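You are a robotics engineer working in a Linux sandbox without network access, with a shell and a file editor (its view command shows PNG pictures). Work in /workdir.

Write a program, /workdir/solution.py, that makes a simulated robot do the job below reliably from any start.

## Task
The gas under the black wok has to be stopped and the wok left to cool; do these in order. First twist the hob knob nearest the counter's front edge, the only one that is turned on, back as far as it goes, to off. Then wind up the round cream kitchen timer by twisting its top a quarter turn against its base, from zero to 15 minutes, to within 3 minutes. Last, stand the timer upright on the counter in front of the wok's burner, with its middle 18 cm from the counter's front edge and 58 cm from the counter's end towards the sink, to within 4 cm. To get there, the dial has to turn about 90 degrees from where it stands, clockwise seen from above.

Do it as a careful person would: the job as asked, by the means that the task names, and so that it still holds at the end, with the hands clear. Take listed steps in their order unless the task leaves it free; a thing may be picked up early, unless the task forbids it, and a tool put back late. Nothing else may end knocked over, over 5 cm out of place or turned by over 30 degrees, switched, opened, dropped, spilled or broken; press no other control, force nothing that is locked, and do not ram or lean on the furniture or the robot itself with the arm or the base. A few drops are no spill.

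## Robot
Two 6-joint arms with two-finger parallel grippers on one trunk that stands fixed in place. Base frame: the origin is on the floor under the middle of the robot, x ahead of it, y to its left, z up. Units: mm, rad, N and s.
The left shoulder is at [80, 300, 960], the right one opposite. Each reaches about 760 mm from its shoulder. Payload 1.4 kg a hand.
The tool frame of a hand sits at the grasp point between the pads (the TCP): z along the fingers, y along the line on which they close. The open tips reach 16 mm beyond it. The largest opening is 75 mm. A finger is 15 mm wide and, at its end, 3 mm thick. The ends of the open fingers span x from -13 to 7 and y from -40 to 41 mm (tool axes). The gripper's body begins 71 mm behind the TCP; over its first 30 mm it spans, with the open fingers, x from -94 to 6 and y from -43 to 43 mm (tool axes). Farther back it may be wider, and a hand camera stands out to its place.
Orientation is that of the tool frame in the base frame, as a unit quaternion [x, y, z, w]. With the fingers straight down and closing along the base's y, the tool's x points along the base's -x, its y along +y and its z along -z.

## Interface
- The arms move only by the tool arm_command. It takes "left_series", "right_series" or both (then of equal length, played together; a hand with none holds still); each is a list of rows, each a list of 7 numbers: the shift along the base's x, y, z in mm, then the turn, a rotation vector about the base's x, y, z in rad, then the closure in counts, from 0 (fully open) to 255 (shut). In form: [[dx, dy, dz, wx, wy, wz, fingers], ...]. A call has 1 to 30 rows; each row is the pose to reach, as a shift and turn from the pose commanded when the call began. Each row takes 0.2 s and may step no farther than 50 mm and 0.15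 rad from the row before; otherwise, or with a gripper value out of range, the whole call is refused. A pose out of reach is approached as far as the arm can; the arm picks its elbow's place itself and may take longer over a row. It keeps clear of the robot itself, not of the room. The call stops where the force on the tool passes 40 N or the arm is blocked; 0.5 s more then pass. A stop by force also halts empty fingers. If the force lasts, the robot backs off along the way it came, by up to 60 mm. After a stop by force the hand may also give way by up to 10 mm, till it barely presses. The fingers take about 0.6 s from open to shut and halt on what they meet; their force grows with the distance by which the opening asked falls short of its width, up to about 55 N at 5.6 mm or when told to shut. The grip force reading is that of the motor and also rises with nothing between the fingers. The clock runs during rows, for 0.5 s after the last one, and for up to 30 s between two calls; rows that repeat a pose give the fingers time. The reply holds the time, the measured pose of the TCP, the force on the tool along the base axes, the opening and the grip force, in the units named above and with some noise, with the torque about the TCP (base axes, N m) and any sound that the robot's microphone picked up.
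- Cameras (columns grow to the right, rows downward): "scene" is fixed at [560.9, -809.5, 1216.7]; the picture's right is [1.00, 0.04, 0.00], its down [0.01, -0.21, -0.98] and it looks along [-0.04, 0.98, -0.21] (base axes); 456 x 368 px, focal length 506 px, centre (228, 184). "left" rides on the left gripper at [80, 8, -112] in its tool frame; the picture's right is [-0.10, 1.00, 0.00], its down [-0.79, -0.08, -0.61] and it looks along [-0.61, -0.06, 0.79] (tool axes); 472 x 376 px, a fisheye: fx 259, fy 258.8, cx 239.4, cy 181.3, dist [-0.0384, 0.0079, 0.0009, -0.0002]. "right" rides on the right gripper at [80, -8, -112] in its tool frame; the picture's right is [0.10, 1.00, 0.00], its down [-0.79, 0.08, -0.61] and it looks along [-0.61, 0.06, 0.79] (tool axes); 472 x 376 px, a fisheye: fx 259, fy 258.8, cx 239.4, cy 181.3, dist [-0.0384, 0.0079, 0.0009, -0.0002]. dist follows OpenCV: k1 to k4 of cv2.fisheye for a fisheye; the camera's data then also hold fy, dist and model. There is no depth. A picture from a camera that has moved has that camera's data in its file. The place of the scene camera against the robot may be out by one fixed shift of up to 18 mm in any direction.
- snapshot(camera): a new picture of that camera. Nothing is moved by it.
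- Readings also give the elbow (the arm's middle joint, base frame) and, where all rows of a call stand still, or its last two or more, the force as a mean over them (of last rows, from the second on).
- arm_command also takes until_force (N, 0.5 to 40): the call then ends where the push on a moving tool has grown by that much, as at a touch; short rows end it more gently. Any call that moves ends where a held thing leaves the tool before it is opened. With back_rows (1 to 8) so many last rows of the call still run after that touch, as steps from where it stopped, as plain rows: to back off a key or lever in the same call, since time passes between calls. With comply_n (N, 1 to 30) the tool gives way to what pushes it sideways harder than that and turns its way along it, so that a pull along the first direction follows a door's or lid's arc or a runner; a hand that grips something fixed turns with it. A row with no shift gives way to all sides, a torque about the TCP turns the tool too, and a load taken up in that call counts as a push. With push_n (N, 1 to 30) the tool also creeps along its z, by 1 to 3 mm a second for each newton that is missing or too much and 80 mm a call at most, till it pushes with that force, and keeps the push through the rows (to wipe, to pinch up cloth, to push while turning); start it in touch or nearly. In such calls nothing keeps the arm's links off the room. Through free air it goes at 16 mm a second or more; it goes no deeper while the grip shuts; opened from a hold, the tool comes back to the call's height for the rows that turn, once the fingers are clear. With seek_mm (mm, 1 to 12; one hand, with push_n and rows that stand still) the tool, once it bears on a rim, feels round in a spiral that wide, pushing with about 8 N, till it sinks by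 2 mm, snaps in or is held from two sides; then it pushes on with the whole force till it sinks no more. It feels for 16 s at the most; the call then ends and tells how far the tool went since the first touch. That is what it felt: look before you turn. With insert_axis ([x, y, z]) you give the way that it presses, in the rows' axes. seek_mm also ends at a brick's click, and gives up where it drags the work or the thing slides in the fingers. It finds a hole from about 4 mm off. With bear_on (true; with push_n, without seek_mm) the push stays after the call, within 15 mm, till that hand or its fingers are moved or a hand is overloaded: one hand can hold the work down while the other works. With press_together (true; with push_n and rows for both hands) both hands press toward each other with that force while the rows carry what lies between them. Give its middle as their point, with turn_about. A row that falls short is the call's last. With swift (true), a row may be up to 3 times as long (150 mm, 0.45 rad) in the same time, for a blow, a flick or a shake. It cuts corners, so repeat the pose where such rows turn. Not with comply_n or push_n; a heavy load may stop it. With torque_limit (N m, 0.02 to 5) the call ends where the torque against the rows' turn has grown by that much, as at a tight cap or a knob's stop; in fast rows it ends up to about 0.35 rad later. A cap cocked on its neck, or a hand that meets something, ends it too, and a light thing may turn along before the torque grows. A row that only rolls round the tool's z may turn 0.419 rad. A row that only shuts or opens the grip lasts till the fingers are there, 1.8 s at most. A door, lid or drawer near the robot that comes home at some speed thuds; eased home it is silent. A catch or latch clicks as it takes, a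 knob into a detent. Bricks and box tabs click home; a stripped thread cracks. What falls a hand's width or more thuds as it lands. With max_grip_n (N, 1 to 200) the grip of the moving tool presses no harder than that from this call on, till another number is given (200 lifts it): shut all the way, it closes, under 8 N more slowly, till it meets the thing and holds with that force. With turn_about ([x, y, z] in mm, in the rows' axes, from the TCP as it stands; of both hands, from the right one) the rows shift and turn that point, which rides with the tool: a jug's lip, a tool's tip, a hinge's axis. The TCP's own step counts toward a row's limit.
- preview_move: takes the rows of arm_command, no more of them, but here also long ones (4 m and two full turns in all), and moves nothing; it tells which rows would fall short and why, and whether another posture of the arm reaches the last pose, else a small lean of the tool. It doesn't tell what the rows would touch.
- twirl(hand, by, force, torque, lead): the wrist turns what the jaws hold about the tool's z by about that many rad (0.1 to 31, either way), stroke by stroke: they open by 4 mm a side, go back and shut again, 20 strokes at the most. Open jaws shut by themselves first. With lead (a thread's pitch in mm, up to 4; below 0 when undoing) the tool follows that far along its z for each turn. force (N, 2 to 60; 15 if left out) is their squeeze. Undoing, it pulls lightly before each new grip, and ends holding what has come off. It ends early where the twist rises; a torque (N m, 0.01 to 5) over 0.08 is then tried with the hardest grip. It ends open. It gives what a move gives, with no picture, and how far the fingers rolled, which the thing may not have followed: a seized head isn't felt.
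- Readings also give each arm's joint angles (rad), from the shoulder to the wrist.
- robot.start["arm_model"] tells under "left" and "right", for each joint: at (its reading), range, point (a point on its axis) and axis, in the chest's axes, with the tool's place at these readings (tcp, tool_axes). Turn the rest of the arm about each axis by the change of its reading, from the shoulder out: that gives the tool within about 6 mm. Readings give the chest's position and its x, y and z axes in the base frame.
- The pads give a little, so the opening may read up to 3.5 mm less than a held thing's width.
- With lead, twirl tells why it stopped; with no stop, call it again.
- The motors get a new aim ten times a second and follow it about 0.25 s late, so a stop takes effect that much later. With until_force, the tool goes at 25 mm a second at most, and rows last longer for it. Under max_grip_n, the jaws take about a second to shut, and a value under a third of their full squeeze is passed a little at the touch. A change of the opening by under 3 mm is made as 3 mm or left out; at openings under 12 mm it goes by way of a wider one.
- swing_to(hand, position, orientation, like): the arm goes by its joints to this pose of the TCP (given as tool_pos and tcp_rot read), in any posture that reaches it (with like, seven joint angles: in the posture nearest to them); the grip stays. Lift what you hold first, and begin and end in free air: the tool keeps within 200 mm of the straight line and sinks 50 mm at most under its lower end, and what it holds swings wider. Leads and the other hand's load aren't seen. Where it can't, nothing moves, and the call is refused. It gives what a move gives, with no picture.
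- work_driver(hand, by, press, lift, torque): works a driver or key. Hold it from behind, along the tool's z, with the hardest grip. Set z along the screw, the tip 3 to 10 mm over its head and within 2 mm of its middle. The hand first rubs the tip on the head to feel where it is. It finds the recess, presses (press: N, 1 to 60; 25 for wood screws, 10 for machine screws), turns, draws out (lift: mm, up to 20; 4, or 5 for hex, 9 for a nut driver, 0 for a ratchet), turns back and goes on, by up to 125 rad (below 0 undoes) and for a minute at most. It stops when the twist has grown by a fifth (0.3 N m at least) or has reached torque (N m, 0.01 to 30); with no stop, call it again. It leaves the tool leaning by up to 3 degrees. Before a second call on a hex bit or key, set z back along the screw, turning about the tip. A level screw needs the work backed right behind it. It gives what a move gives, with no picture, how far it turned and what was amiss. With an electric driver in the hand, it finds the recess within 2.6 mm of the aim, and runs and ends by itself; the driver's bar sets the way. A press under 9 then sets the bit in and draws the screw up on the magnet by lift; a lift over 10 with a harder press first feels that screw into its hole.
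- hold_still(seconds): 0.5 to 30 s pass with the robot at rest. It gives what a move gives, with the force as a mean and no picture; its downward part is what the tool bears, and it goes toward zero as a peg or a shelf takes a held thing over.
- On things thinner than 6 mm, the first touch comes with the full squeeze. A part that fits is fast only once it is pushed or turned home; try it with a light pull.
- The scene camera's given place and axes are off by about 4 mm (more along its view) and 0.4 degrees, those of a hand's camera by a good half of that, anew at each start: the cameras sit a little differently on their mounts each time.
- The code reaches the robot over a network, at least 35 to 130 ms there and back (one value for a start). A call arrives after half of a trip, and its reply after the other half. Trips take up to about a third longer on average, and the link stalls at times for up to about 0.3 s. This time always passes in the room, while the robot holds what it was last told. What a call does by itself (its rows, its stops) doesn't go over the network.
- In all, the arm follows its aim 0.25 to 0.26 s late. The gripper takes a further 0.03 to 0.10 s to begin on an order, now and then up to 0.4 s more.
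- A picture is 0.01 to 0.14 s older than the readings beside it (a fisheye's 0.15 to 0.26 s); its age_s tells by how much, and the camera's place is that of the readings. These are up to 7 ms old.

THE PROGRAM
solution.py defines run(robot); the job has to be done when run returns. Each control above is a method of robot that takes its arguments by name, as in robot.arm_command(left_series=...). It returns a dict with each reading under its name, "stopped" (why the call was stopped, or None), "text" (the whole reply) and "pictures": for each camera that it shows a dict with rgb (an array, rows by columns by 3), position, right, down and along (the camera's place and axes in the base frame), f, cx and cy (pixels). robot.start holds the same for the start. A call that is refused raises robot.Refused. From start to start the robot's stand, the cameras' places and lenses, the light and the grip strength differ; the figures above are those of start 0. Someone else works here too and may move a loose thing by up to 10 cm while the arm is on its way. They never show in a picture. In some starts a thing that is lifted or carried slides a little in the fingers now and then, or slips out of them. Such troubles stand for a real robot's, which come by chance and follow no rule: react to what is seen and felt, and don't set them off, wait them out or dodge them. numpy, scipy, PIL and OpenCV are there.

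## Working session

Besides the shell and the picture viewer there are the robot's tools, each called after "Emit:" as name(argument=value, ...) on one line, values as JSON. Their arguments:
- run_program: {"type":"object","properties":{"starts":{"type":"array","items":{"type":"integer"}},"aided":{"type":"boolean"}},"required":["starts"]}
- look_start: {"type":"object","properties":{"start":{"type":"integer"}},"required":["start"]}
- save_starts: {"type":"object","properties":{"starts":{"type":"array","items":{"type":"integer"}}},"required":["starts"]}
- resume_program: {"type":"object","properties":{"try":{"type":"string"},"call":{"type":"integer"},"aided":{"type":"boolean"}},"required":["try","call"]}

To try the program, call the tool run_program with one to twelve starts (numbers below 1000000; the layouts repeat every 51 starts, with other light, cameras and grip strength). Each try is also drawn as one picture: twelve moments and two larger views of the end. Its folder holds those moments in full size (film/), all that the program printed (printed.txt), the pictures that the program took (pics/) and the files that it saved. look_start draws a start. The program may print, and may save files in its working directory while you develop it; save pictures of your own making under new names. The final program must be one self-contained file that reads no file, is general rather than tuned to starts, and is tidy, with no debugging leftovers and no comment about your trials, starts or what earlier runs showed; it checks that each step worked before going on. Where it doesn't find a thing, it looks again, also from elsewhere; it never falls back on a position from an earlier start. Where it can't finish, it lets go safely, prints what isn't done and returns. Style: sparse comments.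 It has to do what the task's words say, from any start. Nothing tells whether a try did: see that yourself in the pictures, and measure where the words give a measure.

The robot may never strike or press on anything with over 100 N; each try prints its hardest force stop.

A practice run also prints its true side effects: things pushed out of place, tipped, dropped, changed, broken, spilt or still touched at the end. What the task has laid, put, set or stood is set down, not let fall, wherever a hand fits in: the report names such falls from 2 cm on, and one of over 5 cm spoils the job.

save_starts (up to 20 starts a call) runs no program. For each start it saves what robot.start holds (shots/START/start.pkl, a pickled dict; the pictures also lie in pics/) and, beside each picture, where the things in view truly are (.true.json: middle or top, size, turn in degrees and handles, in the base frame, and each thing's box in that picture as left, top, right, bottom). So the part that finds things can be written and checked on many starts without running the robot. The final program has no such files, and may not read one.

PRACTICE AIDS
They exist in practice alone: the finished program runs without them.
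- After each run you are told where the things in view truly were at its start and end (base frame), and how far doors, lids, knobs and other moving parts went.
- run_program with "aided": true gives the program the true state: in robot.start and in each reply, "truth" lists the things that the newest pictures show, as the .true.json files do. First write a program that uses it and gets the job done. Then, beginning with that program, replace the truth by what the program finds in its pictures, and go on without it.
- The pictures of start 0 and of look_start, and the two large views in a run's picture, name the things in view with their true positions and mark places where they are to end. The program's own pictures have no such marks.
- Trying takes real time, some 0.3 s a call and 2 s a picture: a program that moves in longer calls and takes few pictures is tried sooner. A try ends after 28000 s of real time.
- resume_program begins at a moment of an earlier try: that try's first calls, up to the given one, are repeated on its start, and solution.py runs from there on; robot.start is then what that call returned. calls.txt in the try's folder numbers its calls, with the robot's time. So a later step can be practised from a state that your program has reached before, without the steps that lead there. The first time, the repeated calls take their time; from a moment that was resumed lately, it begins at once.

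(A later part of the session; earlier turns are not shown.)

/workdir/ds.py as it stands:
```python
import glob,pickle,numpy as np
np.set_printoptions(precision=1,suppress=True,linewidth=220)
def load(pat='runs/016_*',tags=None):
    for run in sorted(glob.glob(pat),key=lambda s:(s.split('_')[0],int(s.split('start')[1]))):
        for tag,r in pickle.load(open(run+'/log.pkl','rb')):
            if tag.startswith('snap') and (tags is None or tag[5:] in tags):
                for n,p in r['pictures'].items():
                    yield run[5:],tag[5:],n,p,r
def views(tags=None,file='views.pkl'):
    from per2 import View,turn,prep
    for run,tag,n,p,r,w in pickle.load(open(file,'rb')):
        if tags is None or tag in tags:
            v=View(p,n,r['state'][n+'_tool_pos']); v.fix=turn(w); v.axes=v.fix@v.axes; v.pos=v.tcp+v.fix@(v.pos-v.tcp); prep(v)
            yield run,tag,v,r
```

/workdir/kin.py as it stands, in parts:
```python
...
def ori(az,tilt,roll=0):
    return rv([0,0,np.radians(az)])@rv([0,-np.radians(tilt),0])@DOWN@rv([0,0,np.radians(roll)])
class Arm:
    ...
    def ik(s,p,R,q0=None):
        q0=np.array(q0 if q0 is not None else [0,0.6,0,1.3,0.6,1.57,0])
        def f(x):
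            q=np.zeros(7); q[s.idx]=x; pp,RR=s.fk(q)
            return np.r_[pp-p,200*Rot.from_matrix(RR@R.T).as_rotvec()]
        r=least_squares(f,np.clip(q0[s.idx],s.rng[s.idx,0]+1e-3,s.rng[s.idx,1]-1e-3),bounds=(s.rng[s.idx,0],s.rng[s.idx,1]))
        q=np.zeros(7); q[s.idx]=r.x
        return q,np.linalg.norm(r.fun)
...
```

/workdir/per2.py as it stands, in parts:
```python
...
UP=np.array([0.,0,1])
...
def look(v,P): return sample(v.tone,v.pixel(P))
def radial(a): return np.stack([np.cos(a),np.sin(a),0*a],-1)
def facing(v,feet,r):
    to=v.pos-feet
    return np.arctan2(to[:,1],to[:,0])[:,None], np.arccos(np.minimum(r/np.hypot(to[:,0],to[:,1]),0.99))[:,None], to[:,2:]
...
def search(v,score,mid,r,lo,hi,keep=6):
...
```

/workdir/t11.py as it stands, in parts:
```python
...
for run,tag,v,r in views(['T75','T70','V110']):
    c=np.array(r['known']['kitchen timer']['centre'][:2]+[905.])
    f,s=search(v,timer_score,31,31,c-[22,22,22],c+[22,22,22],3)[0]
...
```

View /workdir/pics/m.png

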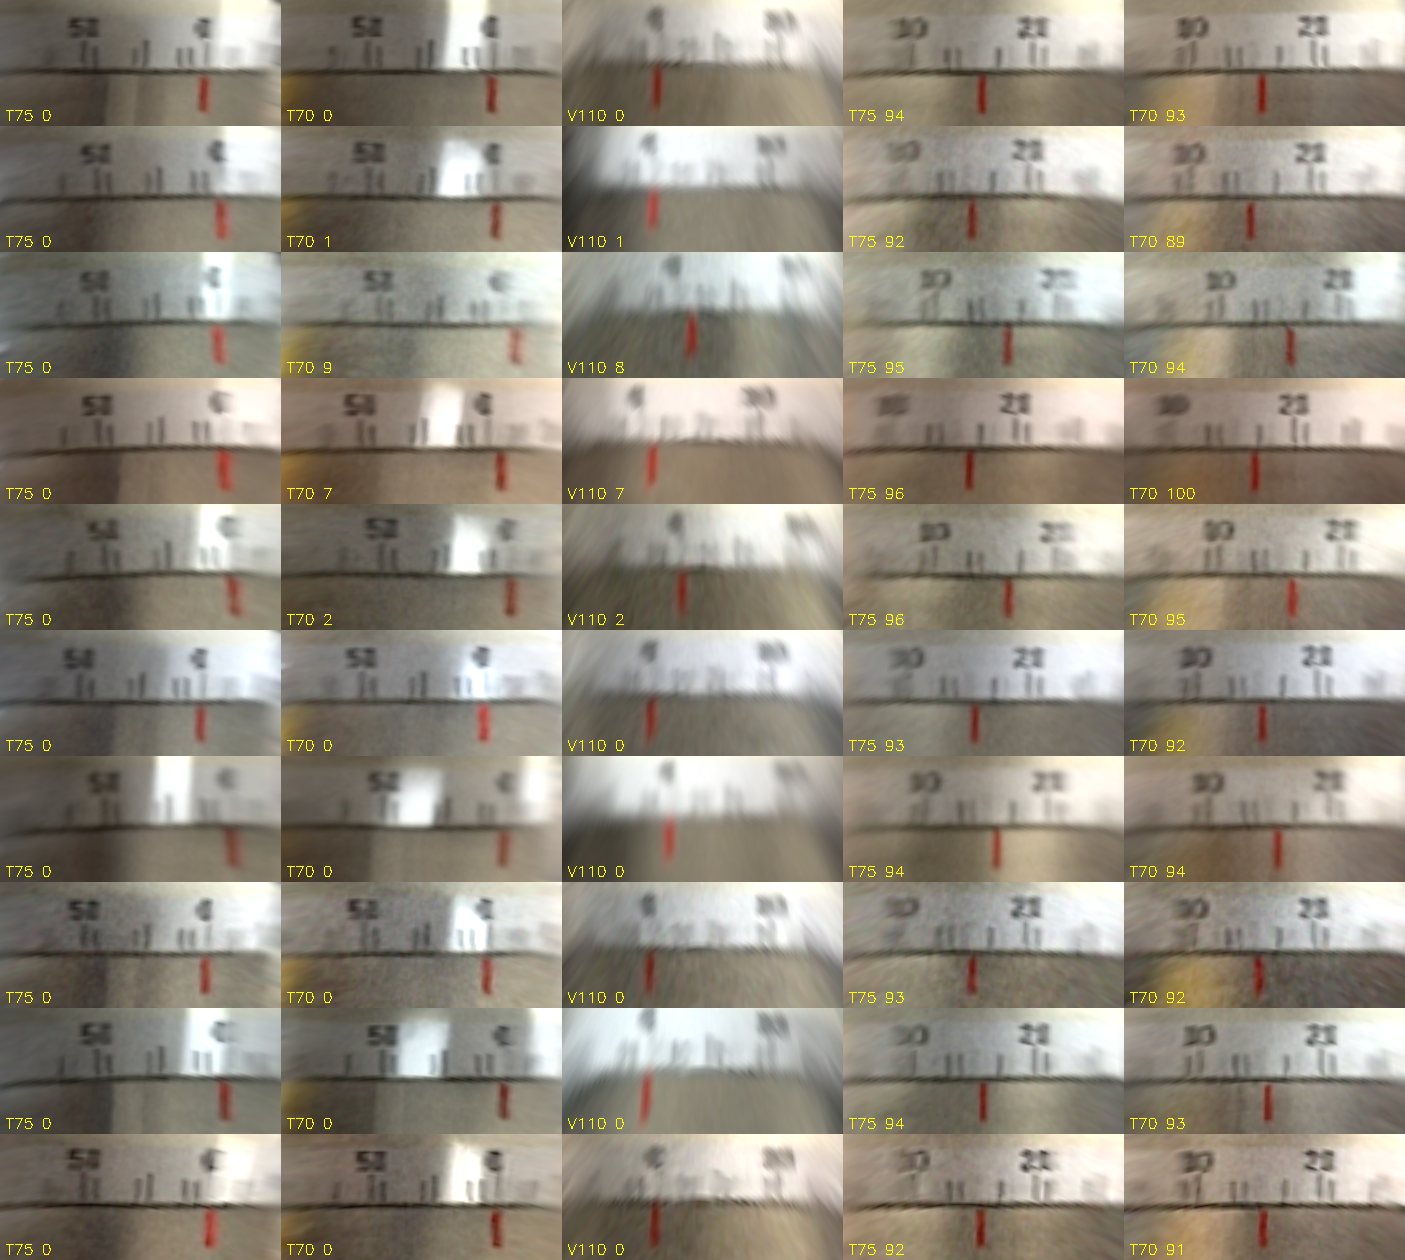

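```bash
cd /workdir; cat > t12.py <<'E'
from ds import *
for run in ['runs/016_start4','runs/016_start6']:
    log=pickle.load(open(run+'/log.pkl','rb')); st=log[0][1]
    aim={h:np.array(st[h+'_tool_pos']) for h in('left','right')}; prev=st; out={'left':[],'right':[]}
    for tag,r in log[1:]:
        if tag.startswith('snap'): continue
        d={h:np.abs(np.array(r[h+'_joint angles'])-prev[h+'_joint angles']).sum() for h in aim}; h=max(d,key=d.get)
        aim[h]=aim[h]+np.array(r['rows'][-1][:3]) if not r['stopped'] else np.array(r[h+'_tool_pos'])
        out[h].append(aim[h]-r[h+'_tool_pos']); prev=r
    for h in out: print(h,np.percentile(out[h],[0,5,50,95,100],axis=0).T)
print(r['text']); print([k for k in r])
E
python t12.py
cat >> per2.py <<'E'
def read_dial(v,foot,dbg=False):
    face=facing(v,foot[None],31)[0][0,0]
    deg=np.arange(-62,62.1,0.5); z=np.arange(54,22,-0.5)
    strip=look(v,foot+31*radial(face+np.radians(deg))+z[:,None,None]*UP)
    red=(strip[...,1]-strip[...,2])[(z<32)&(z>25)].mean(0)
    red=ndimage.uniform_filter1d(red-ndimage.median_filter(red,31),4)
    index=deg[red.argmax()]
    band=strip[(z>41),:,0]
    ink=ndimage.grey_closing(band,(21,1))-band
    ink=ink[(z[z>41]<49.5)&(z[z>41]>42.5)].mean(0); ink=np.maximum(ink-np.median(ink),0)
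    sm=ndimage.gaussian_filter1d(ink,9)*np.cos(np.radians(deg))**0.5
    comb=[np.interp(index-p+60*np.arange(-2,3),deg,sm,0,0).sum() for p in np.arange(0,60,0.5)]
    phase=np.argmax(comb)*0.5
    ws=[]
    for k in(-1,0,1):
        c=index-phase+60*k
        if abs(c)>45: ws.append(None); continue
        m=abs(deg-c)<13; w=np.maximum(ink[m]-0.25*ink[m].max(),0); mu=(w*deg[m]).sum()/w.sum()
        ws.append(round(float(np.sqrt((w*(deg[m]-mu)**2).sum()/w.sum())),1))
    return index,red.max(),phase,max(comb)/np.median(comb),ws
E
cat > t13.py <<'E'
from per2 import *; from ds import *
cur=None
for run,tag,v,r in views(['T75','T70','T35']):
    c=np.array(r['known']['kitchen timer']['centre'][:2]+[905.])
    f,s=search(v,timer_score,31,31,c-[22,22,22],c+[22,22,22],3)[0]
    i,red,ph,q,ws=read_dial(v,f)
    if run!=cur: print(); cur=run
    print('%s i%d r%.2f e%.1f q%.0f'%(tag,i,red,(ph-r['known']['dial']['now']+30)%60-30,q),str(ws).replace('None','-'),end='|')
E
python t13.py
```

```text
left [[ -2.2  -0.9   2.2   9.6  11.9]
 [ -4.6  -3.2   0.2   2.4   3.1]
 [-37.5  -5.5   2.3  16.3  27.2]]
right [[-6.4 -3.8  0.   3.5  5.3]
 [-3.6 -2.6 -0.   2.7  3.1]
 [-5.7 -5.   2.3  9.4 10.1]]
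left [[-38.1 -36.7 -15.9   3.6   7.8]
 [ -5.2  -3.5   8.   11.6  12.6]
 [-63.6 -33.5 -15.8  10.   18.5]]
right [[-4.2 -3.1 -0.2  2.1  6.3]
 [-3.1 -2.   0.1  2.5  4.7]
 [-9.3 -8.6  0.8  9.2 12.4]]
t: 129.3
left_tool_pos: [328.0, 298.3, 1039.4]
left_tcp_rot: [0.086, 0.981, -0.013, 0.173]
left_wrist_force: [2.0, -2.2, 1.0]
left_wrist_torque: [0.04, -0.04, 0.08]
left_grip_width: 75.0
left_grasp_force: 0.0
left_joint angles: [-0.002, -0.143, 0.0, 1.717, 1.223, 1.513, -0.168]
left_elbow: [41.8, 299.9, 1221.1]
right_tool_pos: [296.7, -341.7, 1050.5]
right_tcp_rot: [-0.002, 0.997, 0.001, 0.084]
right_wrist_force: [0.7, 0.4, 0.2]
right_wrist_torque: [0.01, -0.02, -0.02]
right_grip_width: 74.6
right_grasp_force: 0.1
right_joint angles: [-0.164, -0.07, 0.0, 1.593, 1.452, 1.541, -0.166]
right_elbow: [61.0, -300.2, 1222.9]
left joints allow a turn about the tool's z of: [1.92, -2.269]
chest position: [-0.0, 0.0, 959.9]
chest axes: [[1.0, 0.0, 0.0], [0.0, 1.0, 0.0], [0.0, 0.0, 1.0]]
['stopped', 'text', 't', 'left_tool_pos', 'left_tcp_rot', 'left_wrist_force', 'left_wrist_torque', 'left_grip_width', 'left_grasp_force', 'left_joint angles', 'left_elbow', 'right_tool_pos', 'right_tcp_rot', 'right_wrist_force', 'right_wrist_torque', 'right_grip_width', 'right_grasp_force', 'right_joint angles', 'right_elbow', "left joints allow a turn about the tool's z of", 'chest position', 'chest axes', 'truth', 'pictures', 'rows']

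T75 i32 r0.22 e0.5 q21 [4.6, 1.9, -]|T35 i34 r0.30 e1.5 q22 [4.3, 1.7, -]|T70 i35 r0.22 e1.5 q20 [4.4, 1.8, -]|T75 i0 r0.26 e1.0 q13 [-, 4.8, 4.3]|T35 i1 r0.41 e0.2 q17 [-, 4.4, 4.2]|T70 i-1 r0.38 e1.7 q16 [-, 4.3, 4.1]|
T75 i40 r0.17 e3.0 q21 [4.6, 1.6, -]|T35 i42 r0.19 e2.5 q22 [4.2, 1.8, -]|T70 i37 r0.16 e0.9 q21 [4.3, 1.6, -]|T75 i-5 r0.21 e-1.5 q16 [-, 4.1, 4.0]|T35 i-4 r0.35 e1.6 q14 [-, 4.3, 4.2]|T70 i-7 r0.27 e-0.4 q13 [-, 4.8, 4.0]|
T75 i39 r0.14 e3.0 q21 [4.2, 1.7, -]|T35 i40 r0.21 e1.5 q19 [4.2, 1.7, -]|T70 i-62 r0.07 e11.0 q21 [-, -, 4.0]|T75 i12 r0.21 e2.2 q12 [-, 4.6, 4.6]|T35 i14 r0.25 e0.9 q16 [-, 4.5, 3.7]|T70 i13 r0.25 e1.1 q18 [-, 4.3, 3.5]|
T75 i42 r0.16 e3.0 q18 [4.6, 1.8, -]|T35 i41 r0.23 e1.5 q20 [4.5, 1.8, -]|T70 i40 r0.17 e2.5 q22 [4.5, 1.9, -]|T75 i-7 r0.25 e0.1 q16 [-, 3.9, 3.9]|T35 i-6 r0.35 e0.7 q15 [-, 4.6, 4.1]|T70 i-4 r0.29 e0.1 q14 [-, 4.0, 4.1]|
T75 i47 r0.10 e4.5 q14 [4.9, 1.8, -]|T35 i45 r0.17 e2.0 q19 [4.6, 1.7, -]|T70 i45 r0.12 e0.0 q19 [4.4, 1.9, -]|T75 i12 r0.22 e1.7 q13 [-, 4.4, 4.3]|T35 i14 r0.32 e1.4 q15 [-, 4.3, 4.0]|T70 i14 r0.25 e0.1 q15 [-, 4.5, 3.9]|
T75 i30 r0.17 e2.0 q15 [4.8, 1.8, -]|T35 i33 r0.21 e3.0 q23 [4.2, 1.8, -]|T70 i31 r0.20 e1.5 q22 [4.2, 1.6, -]|T75 i-4 r0.24 e-1.1 q14 [-, 4.6, 4.2]|T35 i-3 r0.32 e1.0 q16 [-, 4.5, 4.0]|T70 i-1 r0.28 e0.7 q14 [-, 4.5, 4.3]|
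T75 i46 r0.07 e4.5 q15 [4.7, 2.0, -]|T35 i46 r0.12 e2.0 q17 [4.4, 1.7, -]|T70 i41 r0.09 e0.5 q24 [3.8, 1.8, -]|T75 i7 r0.19 e-0.3 q13 [-, 4.6, 4.4]|T35 i8 r0.26 e0.3 q17 [-, 4.2, 3.9]|T70 i7 r0.20 e1.0 q16 [-, 4.5, 3.4]|
T75 i33 r0.19 e1.5 q20 [4.6, 1.7, -]|T35 i36 r0.25 e2.5 q24 [4.4, 1.9, -]|T70 i33 r0.18 e1.5 q15 [4.6, 1.5, -]|T75 i-5 r0.23 e-0.6 q14 [-, 4.3, 4.3]|T35 i-3 r0.37 e1.6 q14 [-, 4.4, 4.4]|T70 i-2 r0.22 e-0.3 q14 [-, 4.7, 4.1]|
T75 i42 r0.16 e3.5 q15 [4.7, 1.9, -]|T35 i35 r0.30 e0.5 q15 [4.7, 1.5, -]|T70 i41 r0.14 e1.4 q25 [4.1, 1.6, -]|T75 i0 r0.27 e-1.9 q13 [-, 4.4, 4.3]|T35 i1 r0.36 e0.8 q15 [-, 4.6, 4.2]|T70 i2 r0.28 e0.6 q15 [-, 4.6, 4.2]|
T75 i35 r0.18 e0.5 q13 [5.3, 1.7, -]|T35 i33 r0.32 e1.0 q11 [4.8, 1.7, -]|T70 i37 r0.22 e2.0 q22 [4.5, 1.6, -]|T75 i-1 r0.34 e-0.2 q12 [-, 4.4, 4.5]|T35 i-1 r0.48 e0.5 q16 [-, 4.4, 4.2]|T70 i0 r0.31 e1.1 q14 [-, 4.4, 4.2]|
```

```bash
cd /workdir; cat > t12.py <<'E'
from ds import *
for run in ['runs/016_start6']:
    log=pickle.load(open(run+'/log.pkl','rb')); st=log[0][1]
    aim={h:np.array(st[h+'_tool_pos']) for h in('left','right')}; prev=st; out={'left':[],'right':[]}
    for tag,r in log[1:]:
        if tag.startswith('snap'): print(tag[5:],end=' '); continue
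        d={h:np.abs(np.array(r[h+'_joint angles'])-prev[h+'_joint angles']).sum() for h in aim}; h=max(d,key=d.get)
        aim[h]=aim[h]+np.array(r['rows'][-1][:3]) if not r['stopped'] else np.array(r[h+'_tool_pos'])
        if h=='left' : print(tag,'(%d %d %d)'%tuple(aim[h]-r[h+'_tool_pos']),r['stopped'] or '',end=' ')
        prev=r
E
python t12.py; echo; grep -n "stop [^N]" runs/016_start*/detail.txt | grep -v turn | cut -c1-200 | head
```

```text
up (0 1 0)  R1  (1 -1 4)  L1 K0 K90 K40 Kat K0after R1after  (0 -1 -2)   (0 -1 -3)  T130  (3 -3 3)   (1 -2 1)  T75  (2 -3 1)  T35  (1 -2 -1)   (1 0 -4)  T0 grip (1 0 -4)  Theld  (5 -3 10)   (7 -5 18)   (3 -1 12)   (2 0 10)   (-5 0 -13)  grip (-3 0 -8)   (1 0 6)  T70  (1 -2 1)  V110  (-13 2 -2)   (-29 5 -6)  V85  (-37 8 -20)   (-37 10 -26)  V51 grip (-38 10 -26)  Vheld  (-33 10 -62)  wind (-29 12 -63)   (-29 12 -33)  grip (-23 10 -29)  Vopen  (-23 9 -19)   (-23 8 -23)   (-22 7 -25)  T130  (-22 11 -31)   (-21 11 -31)  T75  (-20 9 -30)  T35  (-17 8 -24)   (-18 8 -23)  T0 grip (-19 9 -23)  Theld  (-14 8 -12)   (-14 7 -8)   (-15 9 -17)   (-16 10 -20)   (-20 10 -29)  grip (-22 10 -31)   (-22 8 -22)  T70  (-20 10 -21)  
```

```bash
cd /workdir; grep -B7 -A12 "TRUE V85" runs/016_start6/detail.txt | cut -c1-190; python - <<'E'
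from ds import *
log=pickle.load(open('runs/016_start6/log.pkl','rb'))
i=[k for k,(t,r) in enumerate(log) if t=='snap V85'][0]
for t,r in log[i-2:i]+log[i+1:i+3]: print(np.array(r['rows'][-1]), [l for l in r['text'].split('\n') if not l.startswith(('left_','right_','chest','t:'))])
E
cat > t14.py <<'E'
from kin import *
st=pickle.load(open('shots/0/start.pkl','rb')); a=Arm(st,'left')
for tilt in (0,4,8):
  print('tilt',tilt,'z:',list(range(955,1011,10)))
  for r in range(320,431,15):
    row=[]
    for z in range(955,1011,10):
        s=''
        for az in (30,-20,-67):
            q,e=a.ik(np.array([60+r*np.cos(.2),300-r*np.sin(.2),z]),ori(az,tilt)); s+='%4.2f '%q[4] if e<1 else ' --  '
        row.append(s)
    print(r,'| '.join(row))
E
python t14.py
```

```text
 t 89.2 left [454.1, 227.4, 1019.5] F [1.1, 0.5, 0.2] T [0.04, -0.05, -0.06] w 75.0 0.1 stop None []
    err [0.1 2.4 4.5] [ 0.1 -0.9 -0.6] [0.22, 0.361, 0.0, 1.236, 1.237, 1.829, 0.695]
TRUE V110 ([464.0, 225.0, 922.0], -74.0, 0) 8.7 0.6
 t 90.4 left [479.8, 220.4, 994.5] F [-10.3, 1.0, -6.3] T [-0.08, -0.59, 0.05] w 75.0 0.1 stop None []
    err [15.8 -4.6  4.5] [ 0.6 -5.8  0.1] [0.15, 0.658, 0.0, 0.871, 1.457, 1.641, 0.67]
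 t 91.4 left [479.4, 221.3, 993.3] F [-1.5, -0.7, -0.8] T [-0.04, -0.54, 0.02] w 75.0 0.1 stop None []
    err [15.4 -3.7  3.3] [ 0.5 -5.6  0.1] [0.148, 0.66, 0.0, 0.873, 1.457, 1.639, 0.67]
TRUE V85 ([464.0, 225.0, 922.0], -74.0, 0) 8.5 0.6
 t 92.7 left [471.9, 222.0, 978.5] F [-4.3, -0.3, -2.7] T [-0.02, -0.55, 0.06] w 75.0 0.1 stop None []
    err [ 7.9 -3.  14.5] [ 1.6 -5.6  0.2] [0.14, 0.674, 0.0, 0.915, 1.459, 1.614, 0.665]
 t 93.7 left [464.1, 223.2, 969.6] F [7.7, -1.3, 1.6] T [-0.02, -0.38, 0.02] w 75.0 0.0 stop None []
    err [ 0.1 -1.8  5.6] [ 1.2 -3.2 -0.4] [0.134, 0.675, 0.0, 0.951, 1.463, 1.599, 0.651]
TRUE V51 ([464.0, 225.0, 922.0], -74.0, 0) 8.3 0.6
grip t 95.0 left [464.9, 222.9, 969.8] F [-7.2, 0.4, 0.1] T [-0.02, -0.54, 0.03] w 60.8 55.0 stop None []
TRUE Vheld ([464.0, 225.0, 922.0], -74.0, 0) 8.3 0.6
 t 96.9 left [460.1, 222.9, 968.1] F [4.8, -2.1, 15.8] T [0.26, 0.4, -0.03] w 60.8 55.2 stop None []
wind t 101.5 left [456.1, 221.7, 969.1] F [-0.1, -0.7, 14.8] T [-0.3, 0.3, 0.08] w 60.8 55.1 stop None []
 t 103.3 left [456.5, 221.3, 971.3] F [-5.0, 0.9, 0.2] T [-0.13, -0.09, 0.04] w 60.8 55.3 stop None []
grip t 104.5 left [450.5, 223.1, 967.3] F [1.2, -0.3, 1.6] T [-0.06, -0.01, 0.0] w 74.8 0.1 stop None []
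TRUE Vopen ([459.0, 224.0, 922.0], -82.0, 0) 96.4 0.6
[  9.9  -2.4 -29.5  -0.2   0.3   0.    0. ] ["left joints allow a turn about the tool's z of: [0.175, -1.396]"]
[-15.8   4.6  -4.5  -0.    0.1  -0.    0. ] ['left hand out of reach, approached as far as the arm can: row 1 (row 1: joint 4 at its end (1 is at the shoulder); short by 14.0 mm and 0.087 rad)', "left joints allow a turn about the tool's z of: [0.175, -1.396]"]
[-15.4   3.7 -29.3  -0.    0.2  -0.    0. ] ['left hand out of reach, approached as far as the arm can: row 3 (row 3: joint 4 at its end (1 is at the shoulder); short by 5.0 mm and 0.035 rad)', "left joints allow a turn about the tool's z of: [0.175, -1.396]"]
[ -7.9   3.  -14.5  -0.    0.1  -0.    0. ] ['left hand out of reach, approached as far as the arm can: row 2 (row 2: joint 4 at its end (1 is at the shoulder); short by 4.0 mm and 0.035 rad)', "left joints allow a turn about the tool's z of: [0.175, -1.396]"]
tilt 0 z: [955, 965, 975, 985, 995, 1005]
320 1.27 1.28 1.26 | 1.31 1.32 1.30 | 1.35 1.36 1.34 | 1.39 1.40 1.38 | 1.43 1.44 1.42 | 1.47 1.48 1.46 
335 1.29 1.31 1.28 | 1.33 1.35 1.32 | 1.37 1.39 1.36 | 1.41 1.43 1.40 | 1.45 1.47 1.44 | 1.49 1.51 1.48 
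350 1.32 1.33 1.30 | 1.36 1.37 1.34 | 1.40 1.42 1.38 | 1.44 1.46 1.42 | 1.48 1.50 1.47 | 1.52  --  1.51 
365 1.35 1.37 1.33 | 1.39 1.41 1.37 | 1.43 1.45 1.41 | 1.47 1.50 1.45 | 1.51 1.54 1.50 |  --   --  1.54 
380 1.38 1.41 1.36 | 1.42 1.45 1.40 | 1.47 1.50 1.45 | 1.51 1.54 1.49 |  --   --  1.54 |  --   --   --  
395 1.42 1.46 1.40 | 1.47 1.50 1.44 | 1.51  --  1.49 |  --   --  1.54 |  --   --   --  |  --   --   --  
410 1.48 1.52 1.45 | 1.53  --  1.50 |  --   --  1.54 |  --   --   --  |  --   --   --  |  --   --   --  
425  --   --  1.51 |  --   --   --  |  --   --   --  |  --   --   --  |  --   --   --  |  --   --   --  
tilt 4 z: [955, 965, 975, 985, 995, 1005]
320 1.21 1.20 1.21 | 1.25 1.24 1.25 | 1.29 1.28 1.29 | 1.33 1.32 1.33 | 1.37 1.36 1.37 | 1.41 1.40 1.41 
335 1.23 1.22 1.23 | 1.27 1.26 1.27 | 1.31 1.30 1.31 | 1.35 1.34 1.35 | 1.39 1.38 1.39 | 1.43 1.42 1.43 
350 1.25 1.24 1.25 | 1.29 1.28 1.29 | 1.33 1.32 1.33 | 1.37 1.36 1.37 | 1.41 1.41 1.41 | 1.45 1.45 1.46 
365 1.27 1.27 1.28 | 1.31 1.31 1.32 | 1.35 1.35 1.36 | 1.40 1.40 1.40 | 1.44 1.44 1.44 | 1.48 1.48 1.49 
380 1.30 1.30 1.31 | 1.35 1.35 1.35 | 1.39 1.39 1.39 | 1.43 1.43 1.43 | 1.48 1.48 1.48 | 1.52 1.53 1.52 
395 1.34 1.34 1.34 | 1.38 1.39 1.38 | 1.43 1.43 1.43 | 1.47 1.48 1.47 | 1.52 1.53 1.52 |  --   --   --  
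410 1.39 1.39 1.38 | 1.43 1.44 1.43 | 1.48 1.49 1.47 | 1.53 1.54 1.52 |  --   --   --  |  --   --   --  
425 1.44 1.46 1.44 | 1.49 1.51 1.48 | 1.54  --  1.53 |  --   --   --  |  --   --   --  |  --   --   --  
tilt 8 z: [955, 965, 975, 985, 995, 1005]
320 1.15 1.12 1.17 | 1.19 1.16 1.21 | 1.23 1.20 1.25 | 1.27 1.24 1.29 | 1.31 1.28 1.33 | 1.35 1.32 1.37 
335 1.16 1.13 1.19 | 1.20 1.17 1.22 | 1.24 1.21 1.26 | 1.28 1.25 1.30 | 1.32 1.29 1.34 | 1.36 1.34 1.39 
350 1.18 1.15 1.20 | 1.22 1.19 1.24 | 1.26 1.23 1.28 | 1.30 1.27 1.32 | 1.34 1.31 1.36 | 1.38 1.36 1.41 
365 1.20 1.18 1.23 | 1.24 1.22 1.26 | 1.28 1.26 1.30 | 1.32 1.30 1.35 | 1.37 1.34 1.39 | 1.41 1.38 1.43 
380 1.23 1.20 1.25 | 1.27 1.24 1.29 | 1.31 1.29 1.33 | 1.35 1.33 1.37 | 1.40 1.37 1.42 | 1.44 1.42 1.46 
395 1.26 1.24 1.28 | 1.30 1.28 1.32 | 1.35 1.32 1.37 | 1.39 1.36 1.41 | 1.43 1.41 1.45 | 1.48 1.46 1.50 
410 1.30 1.28 1.32 | 1.34 1.32 1.36 | 1.39 1.36 1.41 | 1.43 1.41 1.45 | 1.48 1.46 1.50 | 1.54 1.51  --  
425 1.35 1.32 1.37 | 1.39 1.37 1.41 | 1.44 1.42 1.46 | 1.49 1.47 1.51 | 1.54 1.53  --  |  --   --   --  
```

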